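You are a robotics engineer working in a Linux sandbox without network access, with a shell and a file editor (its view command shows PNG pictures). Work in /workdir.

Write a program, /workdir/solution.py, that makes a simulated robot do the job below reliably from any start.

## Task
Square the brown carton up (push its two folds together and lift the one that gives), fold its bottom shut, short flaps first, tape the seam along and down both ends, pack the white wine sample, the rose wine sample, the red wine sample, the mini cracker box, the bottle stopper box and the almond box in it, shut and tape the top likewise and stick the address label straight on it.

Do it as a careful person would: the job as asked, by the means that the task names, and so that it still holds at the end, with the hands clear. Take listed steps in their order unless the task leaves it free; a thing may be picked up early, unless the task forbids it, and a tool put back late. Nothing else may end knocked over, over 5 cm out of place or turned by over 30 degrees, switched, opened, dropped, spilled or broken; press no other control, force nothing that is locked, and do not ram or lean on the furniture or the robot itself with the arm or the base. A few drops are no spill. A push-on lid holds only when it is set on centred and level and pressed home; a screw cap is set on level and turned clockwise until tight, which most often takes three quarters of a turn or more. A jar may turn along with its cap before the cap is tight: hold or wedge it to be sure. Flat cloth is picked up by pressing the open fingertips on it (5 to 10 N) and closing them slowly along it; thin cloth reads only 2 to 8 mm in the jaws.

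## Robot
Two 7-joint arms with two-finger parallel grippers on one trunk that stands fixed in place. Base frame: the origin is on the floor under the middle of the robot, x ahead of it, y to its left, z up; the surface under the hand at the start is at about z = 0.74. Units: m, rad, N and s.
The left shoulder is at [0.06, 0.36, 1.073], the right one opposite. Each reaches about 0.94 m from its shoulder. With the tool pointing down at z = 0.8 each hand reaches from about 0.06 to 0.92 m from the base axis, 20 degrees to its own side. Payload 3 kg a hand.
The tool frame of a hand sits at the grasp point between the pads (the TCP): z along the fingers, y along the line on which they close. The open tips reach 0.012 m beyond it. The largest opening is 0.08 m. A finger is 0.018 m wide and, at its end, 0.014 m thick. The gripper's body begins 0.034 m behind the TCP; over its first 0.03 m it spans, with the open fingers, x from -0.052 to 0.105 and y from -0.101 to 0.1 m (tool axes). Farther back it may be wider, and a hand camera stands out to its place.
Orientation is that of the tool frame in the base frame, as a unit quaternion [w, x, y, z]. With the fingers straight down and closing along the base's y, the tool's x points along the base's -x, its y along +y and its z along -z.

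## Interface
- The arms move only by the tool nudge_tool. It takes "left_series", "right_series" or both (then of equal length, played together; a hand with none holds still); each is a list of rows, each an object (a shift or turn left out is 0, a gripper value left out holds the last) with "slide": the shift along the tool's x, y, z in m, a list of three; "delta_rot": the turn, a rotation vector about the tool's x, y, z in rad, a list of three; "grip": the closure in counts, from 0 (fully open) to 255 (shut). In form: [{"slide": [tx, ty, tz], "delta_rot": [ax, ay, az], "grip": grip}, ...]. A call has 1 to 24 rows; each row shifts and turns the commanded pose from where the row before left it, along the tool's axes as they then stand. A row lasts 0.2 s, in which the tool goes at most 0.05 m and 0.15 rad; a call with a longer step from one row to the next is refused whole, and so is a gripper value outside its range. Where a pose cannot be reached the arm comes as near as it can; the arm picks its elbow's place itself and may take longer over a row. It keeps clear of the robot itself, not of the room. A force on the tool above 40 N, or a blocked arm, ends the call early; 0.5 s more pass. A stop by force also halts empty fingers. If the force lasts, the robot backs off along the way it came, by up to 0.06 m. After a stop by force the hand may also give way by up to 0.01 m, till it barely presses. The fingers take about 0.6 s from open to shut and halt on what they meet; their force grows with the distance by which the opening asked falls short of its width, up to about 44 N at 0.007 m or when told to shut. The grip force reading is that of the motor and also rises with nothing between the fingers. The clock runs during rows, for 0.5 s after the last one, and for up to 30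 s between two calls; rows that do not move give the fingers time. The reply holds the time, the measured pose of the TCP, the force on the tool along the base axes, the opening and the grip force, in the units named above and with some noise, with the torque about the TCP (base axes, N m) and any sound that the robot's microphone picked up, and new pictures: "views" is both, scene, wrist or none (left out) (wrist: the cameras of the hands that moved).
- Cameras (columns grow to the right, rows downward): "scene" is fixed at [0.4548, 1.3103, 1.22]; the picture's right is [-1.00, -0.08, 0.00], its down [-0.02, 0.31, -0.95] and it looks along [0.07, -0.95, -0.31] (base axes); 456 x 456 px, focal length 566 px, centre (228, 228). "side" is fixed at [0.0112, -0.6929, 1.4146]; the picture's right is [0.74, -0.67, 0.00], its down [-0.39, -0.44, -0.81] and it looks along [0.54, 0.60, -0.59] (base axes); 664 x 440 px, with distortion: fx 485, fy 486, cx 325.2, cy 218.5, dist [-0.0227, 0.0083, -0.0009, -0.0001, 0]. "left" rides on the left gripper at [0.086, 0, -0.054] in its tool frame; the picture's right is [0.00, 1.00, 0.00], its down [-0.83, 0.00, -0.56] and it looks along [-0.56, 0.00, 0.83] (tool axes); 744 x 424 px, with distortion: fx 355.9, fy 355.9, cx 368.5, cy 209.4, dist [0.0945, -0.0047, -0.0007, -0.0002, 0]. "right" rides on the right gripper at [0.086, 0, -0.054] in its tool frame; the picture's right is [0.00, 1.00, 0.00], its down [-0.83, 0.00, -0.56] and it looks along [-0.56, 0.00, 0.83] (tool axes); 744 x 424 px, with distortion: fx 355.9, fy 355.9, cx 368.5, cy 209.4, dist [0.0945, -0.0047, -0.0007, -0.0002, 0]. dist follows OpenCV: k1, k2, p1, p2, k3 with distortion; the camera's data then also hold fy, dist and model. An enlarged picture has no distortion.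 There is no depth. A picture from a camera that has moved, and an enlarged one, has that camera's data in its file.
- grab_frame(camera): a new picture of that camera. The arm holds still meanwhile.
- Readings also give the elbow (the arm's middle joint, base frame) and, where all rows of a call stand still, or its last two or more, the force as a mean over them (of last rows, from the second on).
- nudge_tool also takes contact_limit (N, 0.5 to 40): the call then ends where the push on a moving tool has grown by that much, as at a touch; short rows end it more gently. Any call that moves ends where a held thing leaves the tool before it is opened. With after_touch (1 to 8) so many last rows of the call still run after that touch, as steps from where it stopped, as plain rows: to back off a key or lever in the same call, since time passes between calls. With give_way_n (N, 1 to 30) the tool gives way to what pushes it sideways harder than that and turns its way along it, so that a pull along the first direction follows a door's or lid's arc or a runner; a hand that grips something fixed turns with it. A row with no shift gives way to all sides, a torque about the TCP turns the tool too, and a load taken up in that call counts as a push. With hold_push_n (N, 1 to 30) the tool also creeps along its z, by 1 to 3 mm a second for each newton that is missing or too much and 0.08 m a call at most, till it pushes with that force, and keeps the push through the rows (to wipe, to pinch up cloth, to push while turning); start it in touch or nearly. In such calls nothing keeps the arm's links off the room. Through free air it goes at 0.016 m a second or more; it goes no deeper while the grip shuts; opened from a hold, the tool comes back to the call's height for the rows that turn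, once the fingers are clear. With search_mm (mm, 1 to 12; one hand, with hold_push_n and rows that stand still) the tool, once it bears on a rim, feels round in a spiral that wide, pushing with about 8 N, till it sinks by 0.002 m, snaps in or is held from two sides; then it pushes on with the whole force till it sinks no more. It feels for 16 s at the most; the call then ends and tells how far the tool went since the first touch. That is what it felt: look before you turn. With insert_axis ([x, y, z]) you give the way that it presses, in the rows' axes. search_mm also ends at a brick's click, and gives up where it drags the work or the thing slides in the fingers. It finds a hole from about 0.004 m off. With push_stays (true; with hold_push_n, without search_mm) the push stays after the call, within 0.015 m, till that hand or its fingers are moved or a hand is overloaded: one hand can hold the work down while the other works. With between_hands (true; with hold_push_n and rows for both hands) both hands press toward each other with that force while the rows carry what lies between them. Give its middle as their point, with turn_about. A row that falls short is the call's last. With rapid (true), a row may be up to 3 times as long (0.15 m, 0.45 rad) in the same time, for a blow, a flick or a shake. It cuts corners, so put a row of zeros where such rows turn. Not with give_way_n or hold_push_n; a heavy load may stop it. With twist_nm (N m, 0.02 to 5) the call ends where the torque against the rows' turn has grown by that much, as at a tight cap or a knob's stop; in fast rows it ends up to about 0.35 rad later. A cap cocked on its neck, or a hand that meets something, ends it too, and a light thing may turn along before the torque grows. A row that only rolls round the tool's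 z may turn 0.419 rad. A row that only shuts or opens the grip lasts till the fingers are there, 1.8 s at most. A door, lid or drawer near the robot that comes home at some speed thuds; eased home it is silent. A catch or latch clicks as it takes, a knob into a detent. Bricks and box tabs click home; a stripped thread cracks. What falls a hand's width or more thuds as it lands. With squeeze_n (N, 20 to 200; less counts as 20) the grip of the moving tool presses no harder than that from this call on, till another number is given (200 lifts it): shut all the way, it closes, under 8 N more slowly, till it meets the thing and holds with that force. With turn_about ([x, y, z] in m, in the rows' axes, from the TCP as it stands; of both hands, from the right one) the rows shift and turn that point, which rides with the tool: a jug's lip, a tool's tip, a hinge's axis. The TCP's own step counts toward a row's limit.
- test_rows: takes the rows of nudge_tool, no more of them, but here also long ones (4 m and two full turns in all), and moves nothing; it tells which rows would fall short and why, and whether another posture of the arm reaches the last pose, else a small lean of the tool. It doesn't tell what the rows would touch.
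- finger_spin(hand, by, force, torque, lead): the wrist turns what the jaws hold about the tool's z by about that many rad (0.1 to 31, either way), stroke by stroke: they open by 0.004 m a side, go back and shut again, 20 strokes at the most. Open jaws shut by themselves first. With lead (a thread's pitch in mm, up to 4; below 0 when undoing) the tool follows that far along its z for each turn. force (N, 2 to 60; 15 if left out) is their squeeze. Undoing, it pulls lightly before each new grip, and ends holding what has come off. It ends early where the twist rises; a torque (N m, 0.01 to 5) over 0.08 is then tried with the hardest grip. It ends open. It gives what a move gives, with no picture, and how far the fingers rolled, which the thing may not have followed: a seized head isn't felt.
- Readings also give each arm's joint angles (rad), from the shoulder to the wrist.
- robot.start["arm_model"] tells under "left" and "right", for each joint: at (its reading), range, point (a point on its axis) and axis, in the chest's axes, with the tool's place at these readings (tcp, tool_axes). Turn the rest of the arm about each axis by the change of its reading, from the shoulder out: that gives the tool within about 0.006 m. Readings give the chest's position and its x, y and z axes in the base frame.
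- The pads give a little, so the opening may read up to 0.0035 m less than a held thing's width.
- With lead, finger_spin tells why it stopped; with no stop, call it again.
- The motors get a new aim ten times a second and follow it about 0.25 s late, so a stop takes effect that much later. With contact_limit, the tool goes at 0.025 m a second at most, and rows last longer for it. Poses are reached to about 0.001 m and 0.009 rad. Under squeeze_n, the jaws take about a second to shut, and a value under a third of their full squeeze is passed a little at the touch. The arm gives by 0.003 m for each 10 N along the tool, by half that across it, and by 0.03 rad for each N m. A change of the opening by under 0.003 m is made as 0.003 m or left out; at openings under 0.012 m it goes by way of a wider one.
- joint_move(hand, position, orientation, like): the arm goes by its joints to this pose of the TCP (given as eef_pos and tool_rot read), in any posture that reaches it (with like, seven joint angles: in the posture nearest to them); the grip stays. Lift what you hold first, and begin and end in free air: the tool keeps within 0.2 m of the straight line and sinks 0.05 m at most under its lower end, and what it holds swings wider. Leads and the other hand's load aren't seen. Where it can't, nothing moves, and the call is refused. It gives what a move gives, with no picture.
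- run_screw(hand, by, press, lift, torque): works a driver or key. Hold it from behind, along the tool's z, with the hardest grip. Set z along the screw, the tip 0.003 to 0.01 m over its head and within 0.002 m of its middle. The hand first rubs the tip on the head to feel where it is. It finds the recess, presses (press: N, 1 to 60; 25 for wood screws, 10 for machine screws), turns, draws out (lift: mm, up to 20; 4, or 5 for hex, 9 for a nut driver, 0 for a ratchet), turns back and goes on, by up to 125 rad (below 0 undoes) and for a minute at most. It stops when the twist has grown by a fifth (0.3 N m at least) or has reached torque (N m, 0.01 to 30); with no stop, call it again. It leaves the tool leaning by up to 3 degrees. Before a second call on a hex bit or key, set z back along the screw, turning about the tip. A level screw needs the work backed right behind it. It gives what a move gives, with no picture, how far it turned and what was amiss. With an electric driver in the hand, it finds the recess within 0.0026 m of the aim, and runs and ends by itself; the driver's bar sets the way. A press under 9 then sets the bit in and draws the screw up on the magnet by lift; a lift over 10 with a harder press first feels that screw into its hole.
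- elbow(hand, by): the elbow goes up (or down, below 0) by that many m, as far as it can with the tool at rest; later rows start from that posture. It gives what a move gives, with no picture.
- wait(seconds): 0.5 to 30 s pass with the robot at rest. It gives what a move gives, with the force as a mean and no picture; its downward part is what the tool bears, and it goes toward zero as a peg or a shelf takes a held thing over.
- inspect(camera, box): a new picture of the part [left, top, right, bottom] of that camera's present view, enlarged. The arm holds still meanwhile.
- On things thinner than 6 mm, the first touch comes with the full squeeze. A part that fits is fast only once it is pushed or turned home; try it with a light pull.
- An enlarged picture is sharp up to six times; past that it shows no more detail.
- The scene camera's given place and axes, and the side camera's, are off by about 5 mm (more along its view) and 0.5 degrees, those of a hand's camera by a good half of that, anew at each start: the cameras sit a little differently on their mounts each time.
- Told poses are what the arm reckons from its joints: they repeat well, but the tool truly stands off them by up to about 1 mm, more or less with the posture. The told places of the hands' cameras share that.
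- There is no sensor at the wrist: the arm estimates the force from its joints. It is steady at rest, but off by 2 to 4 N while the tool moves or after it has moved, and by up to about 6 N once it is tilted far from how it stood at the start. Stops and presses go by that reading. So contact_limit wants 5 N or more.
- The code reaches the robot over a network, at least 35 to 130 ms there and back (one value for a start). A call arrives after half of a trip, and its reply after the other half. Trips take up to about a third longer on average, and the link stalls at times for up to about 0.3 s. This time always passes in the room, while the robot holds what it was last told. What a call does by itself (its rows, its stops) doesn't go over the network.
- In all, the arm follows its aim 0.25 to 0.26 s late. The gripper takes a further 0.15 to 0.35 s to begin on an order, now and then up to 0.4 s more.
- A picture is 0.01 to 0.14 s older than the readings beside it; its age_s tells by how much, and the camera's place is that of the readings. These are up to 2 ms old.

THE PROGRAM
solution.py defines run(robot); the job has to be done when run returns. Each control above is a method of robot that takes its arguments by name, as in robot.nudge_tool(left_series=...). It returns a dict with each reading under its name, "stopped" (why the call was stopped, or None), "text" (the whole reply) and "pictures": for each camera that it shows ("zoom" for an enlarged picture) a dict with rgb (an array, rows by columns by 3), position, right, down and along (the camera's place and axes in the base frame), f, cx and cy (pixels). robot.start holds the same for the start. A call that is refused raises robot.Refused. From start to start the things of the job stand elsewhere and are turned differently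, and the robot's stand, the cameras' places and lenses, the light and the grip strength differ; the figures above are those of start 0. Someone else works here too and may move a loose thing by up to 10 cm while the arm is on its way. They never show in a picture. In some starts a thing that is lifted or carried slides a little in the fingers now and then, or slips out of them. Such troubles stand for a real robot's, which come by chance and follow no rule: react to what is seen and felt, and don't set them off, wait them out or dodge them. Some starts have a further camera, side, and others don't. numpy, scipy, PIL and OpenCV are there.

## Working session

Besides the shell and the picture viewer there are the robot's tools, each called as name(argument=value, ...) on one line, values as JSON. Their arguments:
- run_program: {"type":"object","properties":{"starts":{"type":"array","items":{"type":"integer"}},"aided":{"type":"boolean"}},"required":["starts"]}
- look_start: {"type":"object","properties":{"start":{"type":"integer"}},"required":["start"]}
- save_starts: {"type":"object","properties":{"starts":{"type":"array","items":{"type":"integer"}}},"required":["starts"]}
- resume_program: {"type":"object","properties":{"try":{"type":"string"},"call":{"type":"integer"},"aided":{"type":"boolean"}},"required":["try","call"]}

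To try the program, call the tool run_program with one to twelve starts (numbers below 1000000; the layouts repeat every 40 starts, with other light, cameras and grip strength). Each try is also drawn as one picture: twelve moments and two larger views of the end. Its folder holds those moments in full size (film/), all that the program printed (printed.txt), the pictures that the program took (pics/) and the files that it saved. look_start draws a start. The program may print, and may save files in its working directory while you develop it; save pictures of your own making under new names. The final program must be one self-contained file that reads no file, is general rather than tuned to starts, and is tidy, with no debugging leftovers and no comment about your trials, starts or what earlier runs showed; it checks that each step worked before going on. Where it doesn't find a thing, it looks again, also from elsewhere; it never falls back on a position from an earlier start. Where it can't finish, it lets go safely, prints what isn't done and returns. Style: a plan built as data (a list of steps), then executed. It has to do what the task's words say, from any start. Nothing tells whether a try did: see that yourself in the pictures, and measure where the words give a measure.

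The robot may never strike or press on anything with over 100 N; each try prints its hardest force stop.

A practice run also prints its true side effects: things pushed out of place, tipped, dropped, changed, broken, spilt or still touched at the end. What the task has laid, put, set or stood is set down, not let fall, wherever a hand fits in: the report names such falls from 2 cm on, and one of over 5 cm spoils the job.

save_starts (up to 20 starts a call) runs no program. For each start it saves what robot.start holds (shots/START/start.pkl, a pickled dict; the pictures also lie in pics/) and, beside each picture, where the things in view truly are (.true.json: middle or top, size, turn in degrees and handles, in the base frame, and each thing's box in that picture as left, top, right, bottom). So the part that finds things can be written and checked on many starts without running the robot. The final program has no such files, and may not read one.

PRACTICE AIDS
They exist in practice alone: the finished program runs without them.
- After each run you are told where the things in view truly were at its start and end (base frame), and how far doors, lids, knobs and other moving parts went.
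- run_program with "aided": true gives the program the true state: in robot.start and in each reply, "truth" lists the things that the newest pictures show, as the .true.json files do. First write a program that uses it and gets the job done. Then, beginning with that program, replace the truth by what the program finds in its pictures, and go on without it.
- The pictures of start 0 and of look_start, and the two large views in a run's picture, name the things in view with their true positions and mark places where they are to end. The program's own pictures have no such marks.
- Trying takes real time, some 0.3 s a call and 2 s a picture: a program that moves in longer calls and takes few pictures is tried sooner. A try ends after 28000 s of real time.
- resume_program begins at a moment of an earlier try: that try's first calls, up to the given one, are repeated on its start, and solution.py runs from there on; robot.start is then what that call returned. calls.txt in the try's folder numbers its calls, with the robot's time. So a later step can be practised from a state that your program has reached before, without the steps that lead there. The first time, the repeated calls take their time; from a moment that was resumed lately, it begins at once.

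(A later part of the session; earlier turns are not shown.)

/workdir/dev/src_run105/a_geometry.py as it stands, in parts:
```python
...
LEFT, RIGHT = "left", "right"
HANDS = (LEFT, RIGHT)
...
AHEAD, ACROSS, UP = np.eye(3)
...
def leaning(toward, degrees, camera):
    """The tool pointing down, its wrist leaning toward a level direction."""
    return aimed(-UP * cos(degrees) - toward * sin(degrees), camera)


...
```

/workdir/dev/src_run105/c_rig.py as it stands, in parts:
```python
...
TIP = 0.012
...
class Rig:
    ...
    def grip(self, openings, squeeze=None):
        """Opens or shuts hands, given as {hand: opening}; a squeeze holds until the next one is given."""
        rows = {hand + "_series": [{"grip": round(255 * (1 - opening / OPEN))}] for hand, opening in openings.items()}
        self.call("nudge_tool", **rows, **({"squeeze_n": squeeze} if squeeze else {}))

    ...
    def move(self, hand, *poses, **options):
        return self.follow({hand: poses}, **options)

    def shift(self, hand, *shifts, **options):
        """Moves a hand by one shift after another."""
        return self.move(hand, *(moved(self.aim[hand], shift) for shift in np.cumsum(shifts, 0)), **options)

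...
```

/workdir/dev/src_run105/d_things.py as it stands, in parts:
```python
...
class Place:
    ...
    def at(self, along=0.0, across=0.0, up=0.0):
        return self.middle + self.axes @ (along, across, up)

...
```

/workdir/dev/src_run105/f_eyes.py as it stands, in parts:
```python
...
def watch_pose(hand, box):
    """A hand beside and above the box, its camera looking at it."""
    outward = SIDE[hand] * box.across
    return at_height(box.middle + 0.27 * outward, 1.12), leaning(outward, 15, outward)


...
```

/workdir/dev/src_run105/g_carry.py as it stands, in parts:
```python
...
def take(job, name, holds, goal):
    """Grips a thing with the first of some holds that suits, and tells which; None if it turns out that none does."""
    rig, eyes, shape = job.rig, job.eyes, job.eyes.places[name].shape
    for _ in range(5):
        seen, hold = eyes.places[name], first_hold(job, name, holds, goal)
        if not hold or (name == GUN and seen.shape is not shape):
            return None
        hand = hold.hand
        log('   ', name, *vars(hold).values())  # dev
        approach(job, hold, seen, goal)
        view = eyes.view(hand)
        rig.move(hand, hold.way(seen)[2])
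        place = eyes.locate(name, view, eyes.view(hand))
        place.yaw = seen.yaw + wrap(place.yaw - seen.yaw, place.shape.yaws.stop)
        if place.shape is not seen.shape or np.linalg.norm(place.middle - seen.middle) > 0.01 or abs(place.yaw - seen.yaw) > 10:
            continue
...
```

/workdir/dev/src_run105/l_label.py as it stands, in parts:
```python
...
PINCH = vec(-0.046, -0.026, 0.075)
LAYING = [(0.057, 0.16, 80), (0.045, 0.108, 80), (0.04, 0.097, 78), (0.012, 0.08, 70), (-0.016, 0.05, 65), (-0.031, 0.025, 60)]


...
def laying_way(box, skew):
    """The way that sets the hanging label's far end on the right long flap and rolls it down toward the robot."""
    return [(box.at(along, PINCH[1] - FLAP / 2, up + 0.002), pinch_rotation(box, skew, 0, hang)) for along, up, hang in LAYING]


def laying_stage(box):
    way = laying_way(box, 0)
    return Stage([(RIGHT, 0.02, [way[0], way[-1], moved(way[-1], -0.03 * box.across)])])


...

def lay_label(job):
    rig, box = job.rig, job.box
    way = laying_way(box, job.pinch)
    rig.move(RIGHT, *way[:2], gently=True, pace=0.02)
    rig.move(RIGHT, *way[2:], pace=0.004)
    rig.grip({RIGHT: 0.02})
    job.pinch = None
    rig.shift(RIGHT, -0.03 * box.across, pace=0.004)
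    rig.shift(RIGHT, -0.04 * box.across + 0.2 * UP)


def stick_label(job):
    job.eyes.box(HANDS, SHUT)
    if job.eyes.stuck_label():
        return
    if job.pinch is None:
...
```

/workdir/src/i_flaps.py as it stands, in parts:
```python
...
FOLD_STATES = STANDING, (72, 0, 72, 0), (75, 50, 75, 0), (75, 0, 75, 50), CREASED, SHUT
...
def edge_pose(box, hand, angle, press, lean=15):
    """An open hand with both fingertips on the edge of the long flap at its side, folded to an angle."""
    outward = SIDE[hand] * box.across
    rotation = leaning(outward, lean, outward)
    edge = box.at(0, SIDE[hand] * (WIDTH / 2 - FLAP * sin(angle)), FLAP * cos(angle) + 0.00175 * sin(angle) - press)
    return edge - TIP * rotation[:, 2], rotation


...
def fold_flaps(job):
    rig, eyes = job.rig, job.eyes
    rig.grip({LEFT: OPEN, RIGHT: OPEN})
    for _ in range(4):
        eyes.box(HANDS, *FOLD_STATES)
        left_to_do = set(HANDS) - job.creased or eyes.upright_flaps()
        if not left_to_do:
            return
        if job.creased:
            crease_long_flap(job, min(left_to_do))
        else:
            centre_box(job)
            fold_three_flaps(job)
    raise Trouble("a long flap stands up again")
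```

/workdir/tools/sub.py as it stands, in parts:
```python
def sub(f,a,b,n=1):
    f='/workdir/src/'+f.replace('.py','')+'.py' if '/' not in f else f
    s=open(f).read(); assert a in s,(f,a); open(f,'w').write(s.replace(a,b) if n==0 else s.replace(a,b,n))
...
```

```bash
cd /workdir && python3 - <<'E'
exec(open('tools/sub.py').read())
sub('i_flaps','''    return edge - TIP * rotation[:, 2], rotation
''','''    return edge + rotation @ (0.003, 0, -TIP), rotation
''')
sub('i_flaps','''    for _ in range(4):
        eyes.box(HANDS, *FOLD_STATES)
        left_to_do''','''    for _ in range(5):
        _, left, _, right = eyes.box(HANDS, *FOLD_STATES)
        if max(left, right) < 25:
            job.creased.clear()
        left_to_do''')
sub('l_label','''LAYING = [(0.057, 0.16, 80), (0.045, 0.108, 80), (0.04, 0.097, 78), (0.012, 0.08, 70), (-0.016, 0.05, 65), (-0.031, 0.025, 60)]
''','''LAYING = [(0.057, 0.16, 80), (0.045, 0.108, 80), (0.04, 0.097, 78), (0.012, 0.08, 70), (-0.014, 0.05, 65),
          (-0.026, 0.025, 60)]
''')
sub('l_label','''def laying_stage(box):''','''def pinning_pose(box, up):
    """The left hand with its fingertips on the laid label's far end, or some way above it."""
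    rotation = leaning(box.across, 15, box.across)
    return box.at(0.038, -0.038, up + 0.002) - TIP * rotation[:, 2], rotation


def laying_stage(box):''')
sub('l_label','''def lay_label(job):
    rig, box = job.rig, job.box
    way = laying_way(box, job.pinch)
    rig.move(RIGHT, *way[:2], gently=True, pace=0.02)
    rig.move(RIGHT, *way[2:], pace=0.004)
    rig.grip({RIGHT: 0.02})
    job.pinch = None
    rig.shift(RIGHT, -0.03 * box.across, pace=0.004)
    rig.shift(RIGHT, -0.04 * box.across + 0.2 * UP)
''','''def lay_label(job):
    """The left hand pins the label to the box while the right one comes off its glue."""
    rig, box = job.rig, job.box
    way = laying_way(box, job.pinch)
    rig.grip({LEFT: 0.008})
    rig.move(RIGHT, *way[:2], gently=True, pace=0.02)
    rig.move(RIGHT, *way[2:], pace=0.004)
    rig.move(LEFT, pinning_pose(box, 0.1), pinning_pose(box, 0.02))
    rig.move(LEFT, pinning_pose(box, 0), pace=0.003, pressing=True)
    rig.grip({RIGHT: 0.02})
    job.pinch = None
    rig.shift(RIGHT, -0.03 * box.across, pace=0.004)
    rig.shift(RIGHT, -0.04 * box.across + 0.2 * UP)
    rig.move(LEFT, pinning_pose(box, 0.1), watch_pose(LEFT, box))
''')
E
grep -n "creased" src/k_pack.py; grep -n "def come_to_watch" -A12 src/f_eyes.py; python3 tools/build.py
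```

```text
76:        job.creased, job.rolled = set(), False
188:    def come_to_watch(self, box, *hands):
189-        for hand in hands:
190-            if sum(apart(self.rig.aim[hand], watch_pose(hand, box))) > 0.15:
191-                self.rig.swing(hand, watch_pose(hand, box))
192-
193-    def watch(self, box, *hands):
194-        self.come_to_watch(box, *hands)
195-        return list(map(self.view, hands))
196-
197-    def carton(self, views, faces, starts, spread):
198-        """The best fit of the opened carton from some sets of values, looking farther afield while it is poor."""
199-        shifts = sorted(grid(*[np.linspace(-0.1, 0.1, 7)] * 2), key=np.linalg.norm)
200-        best = Guess(CARD, faces, None, None)
```

run_program(starts=[101,145,120,123,124,127,129,131,134,137], aided=true)

```text
start 101: the program ran to its end; ended at 1049 s after 543 calls; force stops 0; side effects: none; picture: runs/107_start101/film.png
truly, at the start (base frame, m): brown carton middle [0.604, 0.14, 0.742], turned -77.0 degrees; white wine sample middle [0.575, 0.358, 0.758], turned -30.0 degrees; brown carton inside top [0.561, 0.13, 0.828], turned -77.0 degrees; rose wine sample middle [0.721, 0.336, 0.758], turned -23.0 degrees; red wine sample middle [0.856, 0.233, 0.758], turned -39.0 degrees; mini cracker box middle [0.846, 0.517, 0.757], turned -146.0 degrees; bottle stopper box middle [0.537, 0.453, 0.756], turned 19.0 degrees; almond box middle [0.69, 0.509, 0.755], turned 139.0 degrees; address label middle [0.681, -0.409, 0.815], turned -90.0 degrees; brown carton back bottom flap middle [0.552, -0.047, 0.752], turned to 0.0 degrees (shut 90.0, open 0.0); brown carton right bottom flap middle [0.564, -0.08, 0.745], turned to -0.0 degrees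 (shut 90.0, open 0.0); brown carton back wall middle [0.644, -0.025, 0.752], turned to 178.0 degrees (shut 90.0, open 0.0); brown carton front bottom flap middle [0.513, 0.119, 0.742], turned to 0.0 degrees (shut 90.0, open 0.0); brown carton left bottom flap middle [0.508, 0.154, 0.749], turned to 0.0 degrees (shut 90.0, open 0.0); brown carton left wall middle [0.596, 0.175, 0.749], turned to 2.0 degrees (shut 90.0, open 0.0); brown carton left top flap middle [0.683, 0.195, 0.749], turned to 0.0 degrees (shut 90.0, open 0.0)
truly, at the end (base frame, m): brown carton middle [0.62, 0.219, 0.792], turned -7.0 degrees; white wine sample middle [0.704, 0.101, 0.765], turned 83.0 degrees; brown carton inside top [0.61, 0.133, 0.748], turned -7.0 degrees; rose wine sample middle [0.509, 0.124, 0.765], turned -97.0 degrees; red wine sample middle [0.668, 0.108, 0.765], turned 83.0 degrees; mini cracker box middle [0.548, 0.119, 0.764], turned -97.0 degrees; bottle stopper box middle [0.609, 0.114, 0.759], turned -97.0 degrees; almond box middle [0.607, 0.115, 0.79], turned 83.0 degrees; address label middle [0.615, 0.089, 0.845], turned -96.0 degrees
truly, parts that move: brown carton back bottom flap turns from 90 (shut) to 0 (open) degrees: 0 at the start, -2.8 to 90.3 on the way, 90 at the end; brown carton right bottom flap turns from 90 (shut) to 0 (open) degrees: -0 at the start, -0 to 120.4 on the way, 89.7 at the end; brown carton back wall turns from 90 (shut) to 0 (open) degrees: 178 at the start, 45.4 to 178 on the way, 90.1 at the end; brown carton front bottom flap turns from 90 (shut) to 0 (open) degrees: 0 at the start, -1.5 to 90.3 on the way, 90 at the end; brown carton left bottom flap turns from 90 (shut) to 0 (open) degrees: 0 at the start, 0 to 120.2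 on the way, 89.7 at the end; brown carton left wall turns from 90 (shut) to 0 (open) degrees: 2 at the start, 2 to 134.6 on the way, 89.9 at the end; brown carton left top flap turns from 90 (shut) to 0 (open) degrees: 0 at the start, -1.4 to 120.8 on the way, 89.7 at the end; brown carton back top flap turns from 90 (shut) to 0 (open) degrees: 0 at the start, 0 to 90.1 on the way, 90 at the end

start 145: the program ran to its end; ended at 1320 s after 648 calls; force stops 0; side effects: none; picture: runs/107_start145/film.png
truly, at the start (base frame, m): brown carton middle [0.607, -0.066, 0.742], turned -97.0 degrees; white wine sample middle [0.54, 0.101, 0.758], turned -17.0 degrees; brown carton inside top [0.563, -0.061, 0.828], turned -97.0 degrees; rose wine sample middle [0.849, 0.259, 0.758], turned -9.0 degrees; red wine sample middle [0.805, -0.175, 0.758], turned 164.0 degrees; mini cracker box middle [0.688, 0.286, 0.757], turned -72.0 degrees; bottle stopper box middle [0.76, 0.26, 0.756], turned 82.0 degrees; almond box middle [0.839, 0.16, 0.755], turned -3.0 degrees; address label middle [0.576, -0.612, 0.815], turned -97.0 degrees; brown carton back wall middle [0.587, -0.235, 0.752], turned to 178.0 degrees (shut 90.0, open 0.0); brown carton back bottom flap middle [0.493, -0.224, 0.752], turned to 0.0 degrees (shut 90.0, open 0.0); brown carton right bottom flap middle [0.493, -0.259, 0.745], turned to -0.0 degrees (shut 90.0, open 0.0); brown carton back top flap middle [0.68, -0.246, 0.752], turned to 0.0 degrees (shut 90.0, open 0.0); red tape gun middle [0.578, -0.456, 0.769], turned -7.0 degrees; brown carton left bottom flap middle [0.522, -0.021, 0.749], turned to 0.0 degrees (shut 90.0, open 0.0); brown carton left wall middle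 [0.611, -0.032, 0.749], turned to 2.0 degrees (shut 90.0, open 0.0)
truly, at the end (base frame, m): brown carton middle [0.6, 0.215, 0.792], turned -7.0 degrees; white wine sample middle [0.682, 0.097, 0.765], turned 83.0 degrees; brown carton inside top [0.589, 0.129, 0.748], turned -7.0 degrees; rose wine sample middle [0.488, 0.121, 0.765], turned -97.0 degrees; red wine sample middle [0.646, 0.104, 0.765], turned 83.0 degrees; mini cracker box middle [0.527, 0.117, 0.764], turned -97.0 degrees; bottle stopper box middle [0.588, 0.11, 0.759], turned -97.0 degrees; almond box middle [0.587, 0.112, 0.79], turned -98.0 degrees; address label middle [0.593, 0.084, 0.845], turned -97.0 degrees; red tape gun middle [0.578, -0.454, 0.769], turned -7.0 degrees; label feeder middle [0.602, -0.615, 0.777], turned -97.0 degrees; brown carton front top flap middle [0.594, 0.173, 0.843], turned to 90.2 degrees (shut 90.0, open 0.0); brown carton left top flap middle [0.511, 0.139, 0.839], turned to 89.9 degrees (shut 90.0, open 0.0)
truly, parts that move: brown carton back wall turns from 90 (shut) to 0 (open) degrees: 178 at the start, 45.7 to 178 on the way, 90.1 at the end; brown carton back bottom flap turns from 90 (shut) to 0 (open) degrees: 0 at the start, -2.9 to 90.3 on the way, 90 at the end; brown carton right bottom flap turns from 90 (shut) to 0 (open) degrees: -0 at the start, -0 to 120.1 on the way, 89.7 at the end; brown carton back top flap turns from 90 (shut) to 0 (open) degrees: 0 at the start, -0.1 to 90.3 on the way, 90.2 at the end; brown carton left bottom flap turns from 90 (shut) to 0 (open) degrees: 0 at the start, 0 to 121.1 on the way, 89.7 at the end; brown carton left wall turns from 90 (shut) to 0 (open) degrees: 2 at the start, 2 to 112.6 on the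 way, 89.9 at the end; brown carton front bottom flap turns from 90 (shut) to 0 (open) degrees: 0 at the start, -1.4 to 90.3 on the way, 90 at the end; brown carton front top flap turns from 90 (shut) to 0 (open) degrees: 0 at the start, -1.5 to 90.3 on the way, 90.2 at the end

start 120: the program ran to its end; ended at 1044 s after 533 calls; force stops 0; side effects: none; picture: runs/107_start120/film.png
truly, at the start (base frame, m): brown carton middle [0.475, 0.146, 0.742], turned -84.0 degrees; white wine sample middle [0.635, 0.31, 0.758], turned -8.0 degrees; brown carton inside top [0.431, 0.142, 0.828], turned -84.0 degrees; rose wine sample middle [0.698, 0.016, 0.758], turned 163.0 degrees; red wine sample middle [0.795, 0.149, 0.758], turned -98.0 degrees; mini cracker box middle [0.629, 0.478, 0.757], turned -26.0 degrees; bottle stopper box middle [0.515, 0.422, 0.756], turned 83.0 degrees; almond box middle [0.8, 0.382, 0.755], turned 174.0 degrees; address label middle [0.428, -0.456, 0.815], turned -63.0 degrees; brown carton back top flap middle [0.585, -0.013, 0.752], turned to 0.0 degrees (shut 90.0, open 0.0); brown carton back wall middle [0.492, -0.023, 0.752], turned to 178.0 degrees (shut 90.0, open 0.0); brown carton right top flap middle [0.585, -0.049, 0.745], turned to -0.0 degrees (shut 90.0, open 0.0); brown carton right wall middle [0.495, -0.058, 0.745], turned to 2.0 degrees (shut 90.0, open 0.0); brown carton back bottom flap middle [0.399, -0.032, 0.752], turned to 0.0 degrees (shut 90.0, open 0.0); brown carton right bottom flap middle [0.406, -0.066, 0.745], turned to -0.0 degrees (shut 90.0, open 0.0); brown carton front top flap middle [0.569, 0.156, 0.742], turned to 0.0 degrees (shut 90.0, open 0.0)
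truly, at the end (base frame, m): brown carton middle [0.552, 0.269, 0.792], turned 0.0 degrees; white wine sample middle [0.648, 0.161, 0.765], turned -90.0 degrees; brown carton inside top [0.552, 0.182, 0.748], turned 0.0 degrees; red wine sample middle [0.612, 0.163, 0.765], turned 90.0 degrees; mini cracker box middle [0.492, 0.163, 0.764], turned -90.0 degrees; bottle stopper box middle [0.554, 0.163, 0.759], turned -90.0 degrees; almond box middle [0.552, 0.163, 0.79], turned -90.0 degrees; address label middle [0.562, 0.139, 0.845], turned -89.0 degrees; label feeder middle [0.452, -0.445, 0.777], turned -63.0 degrees; brown carton front top flap middle [0.552, 0.226, 0.843], turned to 90.2 degrees (shut 90.0, open 0.0); brown carton left top flap middle [0.473, 0.182, 0.839], turned to 89.9 degrees (shut 90.0, open 0.0); brown carton left wall middle [0.43, 0.182, 0.792], turned to 89.8 degrees (shut 90.0, open 0.0)
truly, parts that move: brown carton back top flap turns from 90 (shut) to 0 (open) degrees: 0 at the start, 0 to 90.3 on the way, 90.2 at the end; brown carton back wall turns from 90 (shut) to 0 (open) degrees: 178 at the start, 45.6 to 178 on the way, 90.2 at the end; brown carton right top flap turns from 90 (shut) to 0 (open) degrees: -0 at the start, -0 to 119.9 on the way, 89.9 at the end; brown carton right wall turns from 90 (shut) to 0 (open) degrees: 2 at the start, 2 to 134.4 on the way, 89.8 at the end; brown carton back bottom flap turns from 90 (shut) to 0 (open) degrees: 0 at the start, -2.8 to 90.3 on the way, 90 at the end; brown carton right bottom flap turns from 90 (shut) to 0 (open) degrees: -0 at the start, -0 to 119.3 on the way, 89.7 at the end; brown carton front top flap turns from 90 (shut) to 0 (open) degrees: 0 at the start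, -1.4 to 90.3 on the way, 90.2 at the end; brown carton left top flap turns from 90 (shut) to 0 (open) degrees: 0 at the start, -1.5 to 119 on the way, 89.9 at the end

start 123: the program ran to its end; ended at 1115 s after 566 calls; force stops 0; side effects: none; picture: runs/107_start123/film.png
truly, at the start (base frame, m): brown carton middle [0.574, 0.198, 0.742], turned -85.0 degrees; white wine sample middle [0.407, 0.44, 0.758], turned -103.0 degrees; brown carton inside top [0.529, 0.195, 0.828], turned -85.0 degrees; rose wine sample middle [0.774, 0.521, 0.758], turned 79.0 degrees; red wine sample middle [0.584, 0.409, 0.758], turned 122.0 degrees; mini cracker box middle [0.739, 0.39, 0.757], turned 109.0 degrees; bottle stopper box middle [0.624, 0.545, 0.756], turned -175.0 degrees; almond box middle [0.81, 0.28, 0.755], turned -96.0 degrees; address label middle [0.654, -0.342, 0.815], turned -85.0 degrees; brown carton back bottom flap middle [0.494, 0.021, 0.752], turned to 0.0 degrees (shut 90.0, open 0.0); brown carton right bottom flap middle [0.501, -0.013, 0.745], turned to -0.0 degrees (shut 90.0, open 0.0); brown carton back wall middle [0.588, 0.029, 0.752], turned to 178.0 degrees (shut 90.0, open 0.0); brown carton right wall middle [0.591, -0.006, 0.745], turned to 2.0 degrees (shut 90.0, open 0.0); brown carton left bottom flap middle [0.481, 0.226, 0.749], turned to 0.0 degrees (shut 90.0, open 0.0); brown carton back top flap middle [0.681, 0.037, 0.752], turned to 0.0 degrees (shut 90.0, open 0.0); brown carton left wall middle [0.571, 0.233, 0.749], turned to 2.0 degrees (shut 90.0, open 0.0)
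truly, at the end (base frame, m): brown carton middle [0.52, 0.273, 0.792], turned 4.0 degrees; white wine sample middle [0.624, 0.173, 0.765], turned 95.0 degrees; brown carton inside top [0.526, 0.186, 0.748], turned 4.0 degrees; rose wine sample middle [0.429, 0.161, 0.765], turned -86.0 degrees; red wine sample middle [0.588, 0.171, 0.765], turned 95.0 degrees; mini cracker box middle [0.468, 0.161, 0.764], turned 94.0 degrees; bottle stopper box middle [0.53, 0.167, 0.759], turned 94.0 degrees; almond box middle [0.526, 0.168, 0.79], turned 94.0 degrees; address label middle [0.541, 0.144, 0.845], turned -85.0 degrees; brown carton front top flap middle [0.523, 0.23, 0.843], turned to 90.2 degrees (shut 90.0, open 0.0); brown carton left top flap middle [0.448, 0.181, 0.839], turned to 89.9 degrees (shut 90.0, open 0.0); brown carton right top flap middle [0.605, 0.192, 0.839], turned to 89.9 degrees (shut 90.0, open 0.0); brown carton left wall middle [0.405, 0.177, 0.792], turned to 89.8 degrees (shut 90.0, open 0.0); brown carton back top flap middle [0.53, 0.143, 0.843], turned to 90.2 degrees (shut 90.0, open 0.0)
truly, parts that move: brown carton back bottom flap turns from 90 (shut) to 0 (open) degrees: 0 at the start, -2.8 to 90.3 on the way, 90 at the end; brown carton right bottom flap turns from 90 (shut) to 0 (open) degrees: -0 at the start, -0 to 120.3 on the way, 89.7 at the end; brown carton back wall turns from 90 (shut) to 0 (open) degrees: 178 at the start, 45.6 to 178 on the way, 90.2 at the end; brown carton right wall turns from 90 (shut) to 0 (open) degrees: 2 at the start, 2 to 134.4 on the way, 89.8 at the end; brown carton left bottom flap turns from 90 (shut) to 0 (open) degrees: 0 at the start, 0 to 120.6 on the way, 89.7 at the end; brown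 carton back top flap turns from 90 (shut) to 0 (open) degrees: 0 at the start, -0.1 to 90.3 on the way, 90.2 at the end; brown carton left wall turns from 90 (shut) to 0 (open) degrees: 2 at the start, 2 to 112.3 on the way, 89.8 at the end; brown carton front bottom flap turns from 90 (shut) to 0 (open) degrees: 0 at the start, -1.5 to 90.3 on the way, 90 at the end

start 124: the program ran to its end; ended at 1547 s after 797 calls; force stops 0; side effects: none; picture: runs/107_start124/film.png
truly, at the start (base frame, m): brown carton middle [0.595, 0.039, 0.742], turned -55.0 degrees; white wine sample middle [0.492, 0.26, 0.758], turned -90.0 degrees; brown carton inside top [0.558, 0.013, 0.828], turned -55.0 degrees; rose wine sample middle [0.634, 0.429, 0.758], turned 115.0 degrees; red wine sample middle [0.823, 0.133, 0.758], turned 133.0 degrees; mini cracker box middle [0.46, 0.409, 0.757], turned -49.0 degrees; bottle stopper box middle [0.803, 0.298, 0.756], turned -101.0 degrees; almond box middle [0.631, 0.266, 0.755], turned 24.0 degrees; address label middle [0.767, -0.508, 0.815], turned -99.0 degrees; brown carton back bottom flap middle [0.616, -0.154, 0.752], turned to 0.0 degrees (shut 90.0, open 0.0); brown carton back wall middle [0.693, -0.1, 0.752], turned to 178.0 degrees (shut 90.0, open 0.0); brown carton right bottom flap middle [0.639, -0.181, 0.745], turned to -0.0 degrees (shut 90.0, open 0.0); brown carton back top flap middle [0.769, -0.046, 0.752], turned to 0.0 degrees (shut 90.0, open 0.0); brown carton front bottom flap middle [0.518, -0.015, 0.742], turned to 0.0 degrees (shut 90.0, open 0.0); red tape gun middle [0.695, -0.323, 0.769], turned -5.0 degrees; brown carton left bottom flap middle [0.501, 0.016,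 0.749], turned to 0.0 degrees (shut 90.0, open 0.0)
truly, at the end (base frame, m): brown carton middle [0.563, 0.248, 0.792], turned 0.0 degrees; white wine sample middle [0.659, 0.14, 0.765], turned 90.0 degrees; brown carton inside top [0.562, 0.161, 0.748], turned 0.0 degrees; rose wine sample middle [0.465, 0.14, 0.765], turned 89.0 degrees; red wine sample middle [0.623, 0.14, 0.765], turned 90.0 degrees; mini cracker box middle [0.504, 0.143, 0.764], turned -91.0 degrees; bottle stopper box middle [0.566, 0.14, 0.759], turned 90.0 degrees; almond box middle [0.563, 0.14, 0.79], turned 90.0 degrees; address label middle [0.575, 0.118, 0.845], turned -90.0 degrees; brown carton front top flap middle [0.562, 0.205, 0.843], turned to 90.0 degrees (shut 90.0, open 0.0); brown carton left top flap middle [0.484, 0.162, 0.839], turned to 89.8 degrees (shut 90.0, open 0.0)
truly, parts that move: brown carton back bottom flap turns from 90 (shut) to 0 (open) degrees: 0 at the start, -2.7 to 90.1 on the way, 90 at the end; brown carton back wall turns from 90 (shut) to 0 (open) degrees: 178 at the start, 45 to 178 on the way, 90.3 at the end; brown carton right bottom flap turns from 90 (shut) to 0 (open) degrees: -0 at the start, -0.1 to 120.1 on the way, 89.7 at the end; brown carton back top flap turns from 90 (shut) to 0 (open) degrees: 0 at the start, 0 to 90.1 on the way, 90 at the end; brown carton front bottom flap turns from 90 (shut) to 0 (open) degrees: 0 at the start, -1.5 to 90.3 on the way, 90 at the end; brown carton left bottom flap turns from 90 (shut) to 0 (open) degrees: 0 at the start, 0 to 121.1 on the way, 89.7 at the end; brown carton left top flap turns from 90 (shut) to 0 (open) degrees: 0 at the start, -1.5 to 118.5 on the way, 89.8 at the end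; brown carton left wall turns from 90 (shut) to 0 (open) degrees: 2 at the start, 2 to 113 on the way, 89.7 at the end
tape the bottom: the tape has a gap
tape the bottom: the tape has a gap
tape the bottom: the tape has a gap

start 127: the program ran to its end; ended at 1241 s after 627 calls; force stops 0; side effects: none; picture: runs/107_start127/film.png
truly, at the start (base frame, m): brown carton middle [0.593, 0.024, 0.742], turned -100.0 degrees; white wine sample middle [0.623, 0.329, 0.758], turned -35.0 degrees; brown carton inside top [0.549, 0.032, 0.828], turned -100.0 degrees; rose wine sample middle [0.821, -0.024, 0.758], turned 86.0 degrees; red wine sample middle [0.719, 0.226, 0.758], turned 1.0 degrees; mini cracker box middle [0.539, 0.413, 0.757], turned 88.0 degrees; bottle stopper box middle [0.423, 0.128, 0.756], turned 70.0 degrees; almond box middle [0.734, 0.352, 0.755], turned 167.0 degrees; address label middle [0.539, -0.576, 0.815], turned -90.0 degrees; brown carton back wall middle [0.563, -0.143, 0.752], turned to 178.0 degrees (shut 90.0, open 0.0); brown carton right wall middle [0.557, -0.178, 0.745], turned to 2.0 degrees (shut 90.0, open 0.0); brown carton right top flap middle [0.645, -0.193, 0.745], turned to -0.0 degrees (shut 90.0, open 0.0); brown carton back top flap middle [0.655, -0.16, 0.752], turned to 0.0 degrees (shut 90.0, open 0.0); brown carton right bottom flap middle [0.468, -0.161, 0.745], turned to -0.0 degrees (shut 90.0, open 0.0); brown carton back bottom flap middle [0.471, -0.126, 0.752], turned to 0.0 degrees (shut 90.0, open 0.0); red tape gun middle [0.57, -0.406, 0.769], turned -3.0 degrees
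truly, at the end (base frame, m): brown carton middle [0.53, 0.249, 0.792], turned 0.0 degrees; white wine sample middle [0.628, 0.142, 0.765], turned 90.0 degrees; brown carton inside top [0.53, 0.162, 0.748], turned 0.0 degrees; rose wine sample middle [0.432, 0.141, 0.765], turned 90.0 degrees; red wine sample middle [0.592, 0.143, 0.765], turned -90.0 degrees; mini cracker box middle [0.471, 0.144, 0.764], turned -90.0 degrees; bottle stopper box middle [0.533, 0.144, 0.759], turned 90.0 degrees; almond box middle [0.532, 0.143, 0.79], turned -90.0 degrees; address label middle [0.541, 0.122, 0.845], turned -89.0 degrees; brown carton front top flap middle [0.53, 0.206, 0.843], turned to 90.2 degrees (shut 90.0, open 0.0); label feeder middle [0.565, -0.576, 0.777], turned -90.0 degrees; red tape gun middle [0.57, -0.406, 0.769], turned -3.0 degrees; brown carton left top flap middle [0.452, 0.162, 0.839], turned to 89.9 degrees (shut 90.0, open 0.0)
truly, parts that move: brown carton back wall turns from 90 (shut) to 0 (open) degrees: 178 at the start, 45 to 178 on the way, 90.2 at the end; brown carton right wall turns from 90 (shut) to 0 (open) degrees: 2 at the start, 2 to 135 on the way, 89.8 at the end; brown carton right top flap turns from 90 (shut) to 0 (open) degrees: -0 at the start, -0 to 121.5 on the way, 89.9 at the end; brown carton back top flap turns from 90 (shut) to 0 (open) degrees: 0 at the start, -0.1 to 90.3 on the way, 90.2 at the end; brown carton right bottom flap turns from 90 (shut) to 0 (open) degrees: -0 at the start, -0 to 118.9 on the way, 89.7 at the end; brown carton back bottom flap turns from 90 (shut) to 0 (open) degrees: 0 at the start, -2.8 to 90.1 on the way, 90 at the end; brown carton left wall turns from 90 (shut) to 0 (open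) degrees: 2 at the start, 2 to 114.1 on the way, 89.8 at the end; brown carton left bottom flap turns from 90 (shut) to 0 (open) degrees: 0 at the start, 0 to 120.8 on the way, 89.7 at the end
pack the white wine sample: stopped in row 6 (left hand): the held thing left the tool; the commanded pose is now the measured one
pack the rose wine sample: stopped in row 15 (left hand): the held thing left the tool; the commanded pose is now the measured one

start 129: the program ran to its end; ended at 1257 s after 653 calls; force stops 0; side effects: none; picture: runs/107_start129/film.png
truly, at the start (base frame, m): brown carton middle [0.528, 0.136, 0.742], turned 7.0 degrees; white wine sample middle [0.4, 0.369, 0.758], turned -16.0 degrees; brown carton inside top [0.534, 0.091, 0.828], turned 7.0 degrees; rose wine sample middle [0.321, 0.309, 0.758], turned -77.0 degrees; red wine sample middle [0.682, 0.426, 0.758], turned 26.0 degrees; mini cracker box middle [0.432, 0.499, 0.757], turned 139.0 degrees; bottle stopper box middle [0.525, 0.414, 0.756], turned -51.0 degrees; almond box middle [0.625, 0.523, 0.755], turned -81.0 degrees; address label middle [0.758, -0.316, 0.815], turned -82.0 degrees; red tape gun middle [0.633, -0.173, 0.769], turned 6.0 degrees; brown carton back bottom flap middle [0.708, 0.063, 0.752], turned to 0.0 degrees (shut 90.0, open 0.0); brown carton right bottom flap middle [0.743, 0.071, 0.745], turned to -0.0 degrees (shut 90.0, open 0.0); brown carton front bottom flap middle [0.54, 0.043, 0.742], turned to 0.0 degrees (shut 90.0, open 0.0); brown carton left bottom flap middle [0.504, 0.042, 0.749], turned to 0.0 degrees (shut 90.0, open 0.0); brown carton back wall middle [0.697, 0.156, 0.752], turned to 178.0 degrees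 (shut 90.0, open 0.0); brown carton left wall middle [0.494, 0.131, 0.749], turned to 2.0 degrees (shut 90.0, open 0.0)
truly, at the end (base frame, m): brown carton middle [0.552, 0.274, 0.792], turned 0.0 degrees; white wine sample middle [0.647, 0.168, 0.765], turned -90.0 degrees; brown carton inside top [0.552, 0.187, 0.748], turned 0.0 degrees; rose wine sample middle [0.453, 0.168, 0.765], turned 90.0 degrees; red wine sample middle [0.611, 0.17, 0.765], turned -90.0 degrees; mini cracker box middle [0.492, 0.169, 0.764], turned 90.0 degrees; bottle stopper box middle [0.554, 0.169, 0.759], turned -90.0 degrees; almond box middle [0.551, 0.169, 0.79], turned 90.0 degrees; address label middle [0.564, 0.144, 0.845], turned -89.0 degrees; brown carton front top flap middle [0.552, 0.231, 0.843], turned to 90.2 degrees (shut 90.0, open 0.0); brown carton left top flap middle [0.473, 0.187, 0.839], turned to 89.9 degrees (shut 90.0, open 0.0); brown carton left wall middle [0.43, 0.187, 0.792], turned to 89.9 degrees (shut 90.0, open 0.0)
truly, parts that move: brown carton back bottom flap turns from 90 (shut) to 0 (open) degrees: 0 at the start, -3 to 90.3 on the way, 90 at the end; brown carton right bottom flap turns from 90 (shut) to 0 (open) degrees: -0 at the start, -0.1 to 116.7 on the way, 89.7 at the end; brown carton front bottom flap turns from 90 (shut) to 0 (open) degrees: 0 at the start, -1.4 to 90.3 on the way, 90 at the end; brown carton left bottom flap turns from 90 (shut) to 0 (open) degrees: 0 at the start, 0 to 123 on the way, 89.7 at the end; brown carton back wall turns from 90 (shut) to 0 (open) degrees: 178 at the start, 45.4 to 178 on the way, 90.1 at the end; brown carton left wall turns from 90 (shut) to 0 (open) degrees: 2 at the start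, 2 to 112.1 on the way, 89.9 at the end; brown carton back top flap turns from 90 (shut) to 0 (open) degrees: 0 at the start, 0 to 90.3 on the way, 90.2 at the end; brown carton right top flap turns from 90 (shut) to 0 (open) degrees: -0 at the start, -0.1 to 119.6 on the way, 89.9 at the end
tape the bottom: stopped in row 6 (right hand): the held thing left the tool; the commanded pose is now the measured one
pack the bottle stopper box: stopped in row 6 (left hand): the held thing left the tool; the commanded pose is now the measured one

start 131: the program ran to its end; ended at 1177 s after 592 calls; force stops 0; side effects: none; picture: runs/107_start131/film.png
truly, at the start (base frame, m): brown carton middle [0.68, 0.092, 0.742], turned -111.0 degrees; white wine sample middle [0.463, 0.151, 0.758], turned -158.0 degrees; brown carton inside top [0.639, 0.108, 0.828], turned -111.0 degrees; rose wine sample middle [0.464, 0.298, 0.758], turned -112.0 degrees; red wine sample middle [0.756, 0.307, 0.758], turned 147.0 degrees; mini cracker box middle [0.665, 0.452, 0.757], turned 59.0 degrees; bottle stopper box middle [0.589, 0.305, 0.756], turned -42.0 degrees; almond box middle [0.491, 0.49, 0.755], turned 89.0 degrees; address label middle [0.658, -0.504, 0.815], turned -89.0 degrees; brown carton back bottom flap middle [0.531, -0.032, 0.752], turned to 0.0 degrees (shut 90.0, open 0.0); brown carton right bottom flap middle [0.522, -0.066, 0.745], turned to -0.0 degrees (shut 90.0, open 0.0); brown carton back wall middle [0.618, -0.066, 0.752], turned to 178.0 degrees (shut 90.0, open 0.0); brown carton right wall middle [0.605, -0.099, 0.745], turned to 2.0 degrees (shut 90.0, open 0.0); brown carton left bottom flap middle [0.609, 0.158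, 0.749], turned to 0.0 degrees (shut 90.0, open 0.0); brown carton front bottom flap middle [0.593, 0.126, 0.742], turned to 0.0 degrees (shut 90.0, open 0.0); brown carton back top flap middle [0.706, -0.1, 0.752], turned to 0.0 degrees (shut 90.0, open 0.0)
truly, at the end (base frame, m): brown carton middle [0.531, 0.249, 0.792], turned 0.0 degrees; white wine sample middle [0.627, 0.142, 0.765], turned 90.0 degrees; brown carton inside top [0.531, 0.162, 0.748], turned 0.0 degrees; rose wine sample middle [0.433, 0.141, 0.765], turned 90.0 degrees; red wine sample middle [0.591, 0.144, 0.765], turned 90.0 degrees; mini cracker box middle [0.472, 0.144, 0.764], turned -91.0 degrees; bottle stopper box middle [0.534, 0.144, 0.759], turned -90.0 degrees; address label middle [0.539, 0.116, 0.845], turned -90.0 degrees; brown carton front top flap middle [0.531, 0.205, 0.843], turned to 90.2 degrees (shut 90.0, open 0.0); brown carton left top flap middle [0.452, 0.162, 0.839], turned to 89.9 degrees (shut 90.0, open 0.0)
truly, parts that move: brown carton back bottom flap turns from 90 (shut) to 0 (open) degrees: 0 at the start, -2.7 to 90.3 on the way, 90 at the end; brown carton right bottom flap turns from 90 (shut) to 0 (open) degrees: -0 at the start, -0 to 119.7 on the way, 89.7 at the end; brown carton back wall turns from 90 (shut) to 0 (open) degrees: 178 at the start, 45 to 178 on the way, 90.2 at the end; brown carton right wall turns from 90 (shut) to 0 (open) degrees: 2 at the start, 2 to 135 on the way, 89.8 at the end; brown carton left bottom flap turns from 90 (shut) to 0 (open) degrees: 0 at the start, 0 to 120.8 on the way, 89.7 at the end; brown carton front bottom flap turns from 90 (shut) to 0 (open) degrees: 0 at the start, -1.5 to 90.3 on the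 way, 90 at the end; brown carton back top flap turns from 90 (shut) to 0 (open) degrees: 0 at the start, 0 to 90.3 on the way, 90.2 at the end; brown carton left wall turns from 90 (shut) to 0 (open) degrees: 2 at the start, 2 to 113.6 on the way, 89.8 at the end

start 134: the program ran to its end; ended at 1107 s after 544 calls; force stops 0; side effects: none; picture: runs/107_start134/film.png
truly, at the start (base frame, m): brown carton middle [0.612, 0.277, 0.742], turned 4.0 degrees; white wine sample middle [0.696, 0.67, 0.758], turned -122.0 degrees; brown carton inside top [0.615, 0.233, 0.828], turned 4.0 degrees; rose wine sample middle [0.512, 0.684, 0.758], turned 1.0 degrees; red wine sample middle [0.778, 0.524, 0.758], turned 143.0 degrees; mini cracker box middle [0.621, 0.503, 0.757], turned -152.0 degrees; bottle stopper box middle [0.572, 0.609, 0.756], turned 177.0 degrees; almond box middle [0.472, 0.48, 0.755], turned -46.0 degrees; address label middle [0.723, -0.249, 0.815], turned -77.0 degrees; brown carton left bottom flap middle [0.583, 0.185, 0.749], turned to 0.0 degrees (shut 90.0, open 0.0); brown carton front bottom flap middle [0.618, 0.183, 0.742], turned to 0.0 degrees (shut 90.0, open 0.0); brown carton left wall middle [0.577, 0.275, 0.749], turned to 2.0 degrees (shut 90.0, open 0.0); brown carton left top flap middle [0.57, 0.364, 0.749], turned to 0.0 degrees (shut 90.0, open 0.0); red tape gun middle [0.719, -0.028, 0.769], turned -7.0 degrees; brown carton front top flap middle [0.605, 0.371, 0.742], turned to 0.0 degrees (shut 90.0, open 0.0); brown carton back bottom flap middle [0.788, 0.196, 0.752], turned to 0.0 degrees (shut 90.0, open 0.0)
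truly, at the end (base frame, m): brown carton middle [0.6, 0.267, 0.792], turned -5.0 degrees; white wine sample middle [0.688, 0.156, 0.765], turned 88.0 degrees; brown carton inside top [0.592, 0.181, 0.748], turned -5.0 degrees; rose wine sample middle [0.494, 0.177, 0.765], turned -99.0 degrees; red wine sample middle [0.652, 0.161, 0.765], turned 88.0 degrees; mini cracker box middle [0.532, 0.17, 0.764], turned 80.0 degrees; bottle stopper box middle [0.594, 0.164, 0.759], turned 85.0 degrees; almond box middle [0.592, 0.164, 0.79], turned -95.0 degrees; address label middle [0.599, 0.137, 0.845], turned -95.0 degrees; brown carton left top flap middle [0.514, 0.187, 0.839], turned to 89.9 degrees (shut 90.0, open 0.0); brown carton front top flap middle [0.596, 0.224, 0.843], turned to 90.1 degrees (shut 90.0, open 0.0); brown carton left wall middle [0.471, 0.191, 0.792], turned to 89.9 degrees (shut 90.0, open 0.0)
truly, parts that move: brown carton left bottom flap turns from 90 (shut) to 0 (open) degrees: 0 at the start, 0 to 121.5 on the way, 89.7 at the end; brown carton front bottom flap turns from 90 (shut) to 0 (open) degrees: 0 at the start, -1.5 to 90.2 on the way, 90 at the end; brown carton left wall turns from 90 (shut) to 0 (open) degrees: 2 at the start, 2 to 112.5 on the way, 89.9 at the end; brown carton left top flap turns from 90 (shut) to 0 (open) degrees: 0 at the start, -1.5 to 119 on the way, 89.9 at the end; brown carton front top flap turns from 90 (shut) to 0 (open) degrees: 0 at the start, -1.4 to 90.3 on the way, 90.1 at the end; brown carton back bottom flap turns from 90 (shut) to 0 (open) degrees: 0 at the start, -2.8 to 90.3 on the way, 90 at the end; brown carton back top flap turns from 90 (shut) to 0 (open) degrees: 0 at the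 start, 0 to 90.3 on the way, 90.1 at the end; brown carton right top flap turns from 90 (shut) to 0 (open) degrees: -0 at the start, -0 to 120.4 on the way, 89.9 at the end

start 137: the program ran to its end; ended at 1127 s after 567 calls; force stops 0; side effects: none; picture: runs/107_start137/film.png
truly, at the start (base frame, m): brown carton middle [0.586, 0.125, 0.742], turned -85.0 degrees; white wine sample middle [0.475, 0.311, 0.758], turned 8.0 degrees; brown carton inside top [0.541, 0.121, 0.828], turned -85.0 degrees; rose wine sample middle [0.778, 0.335, 0.758], turned 144.0 degrees; red wine sample middle [0.786, 0.188, 0.758], turned 31.0 degrees; mini cracker box middle [0.574, 0.312, 0.757], turned 73.0 degrees; bottle stopper box middle [0.674, 0.443, 0.756], turned 146.0 degrees; almond box middle [0.558, 0.471, 0.755], turned 27.0 degrees; address label middle [0.667, -0.416, 0.815], turned -85.0 degrees; brown carton left bottom flap middle [0.493, 0.152, 0.749], turned to 0.0 degrees (shut 90.0, open 0.0); brown carton left wall middle [0.583, 0.16, 0.749], turned to 2.0 degrees (shut 90.0, open 0.0); brown carton front bottom flap middle [0.492, 0.117, 0.742], turned to 0.0 degrees (shut 90.0, open 0.0); brown carton back bottom flap middle [0.506, -0.053, 0.752], turned to 0.0 degrees (shut 90.0, open 0.0); brown carton right bottom flap middle [0.513, -0.087, 0.745], turned to -0.0 degrees (shut 90.0, open 0.0); brown carton back wall middle [0.6, -0.045, 0.752], turned to 178.0 degrees (shut 90.0, open 0.0); brown carton left top flap middle [0.672, 0.167, 0.749], turned to 0.0 degrees (shut 90.0, open 0.0)
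truly, at the end (base frame, m): brown carton middle [0.553, 0.254, 0.792], turned -1.0 degrees; white wine sample middle [0.645, 0.146, 0.765], turned -91.0 degrees; brown carton inside top [0.551, 0.168, 0.748], turned -1.0 degrees; rose wine sample middle [0.453, 0.149, 0.765], turned 89.0 degrees; red wine sample middle [0.609, 0.148, 0.765], turned -91.0 degrees; mini cracker box middle [0.492, 0.149, 0.764], turned -91.0 degrees; bottle stopper box middle [0.554, 0.148, 0.759], turned 89.0 degrees; almond box middle [0.551, 0.149, 0.79], turned -91.0 degrees; address label middle [0.562, 0.126, 0.845], turned -91.0 degrees; brown carton front top flap middle [0.552, 0.211, 0.843], turned to 90.1 degrees (shut 90.0, open 0.0); brown carton left top flap middle [0.473, 0.169, 0.839], turned to 89.9 degrees (shut 90.0, open 0.0)
truly, parts that move: brown carton left bottom flap turns from 90 (shut) to 0 (open) degrees: 0 at the start, 0 to 122.5 on the way, 89.7 at the end; brown carton left wall turns from 90 (shut) to 0 (open) degrees: 2 at the start, 2 to 113.3 on the way, 89.8 at the end; brown carton front bottom flap turns from 90 (shut) to 0 (open) degrees: 0 at the start, -1.5 to 90.3 on the way, 90 at the end; brown carton back bottom flap turns from 90 (shut) to 0 (open) degrees: 0 at the start, -2.8 to 90.3 on the way, 90 at the end; brown carton right bottom flap turns from 90 (shut) to 0 (open) degrees: -0 at the start, -0 to 118.5 on the way, 89.7 at the end; brown carton back wall turns from 90 (shut) to 0 (open) degrees: 178 at the start, 45.1 to 178 on the way, 90.2 at the end; brown carton left top flap turns from 90 (shut) to 0 (open) degrees: 0 at the start, -1.4 to 118.7 on the way, 89.9 at the end; brown carton right wall turns from 90 (shut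) to 0 (open) degrees: 2 at the start, 2 to 134.9 on the way, 89.8 at the end
```

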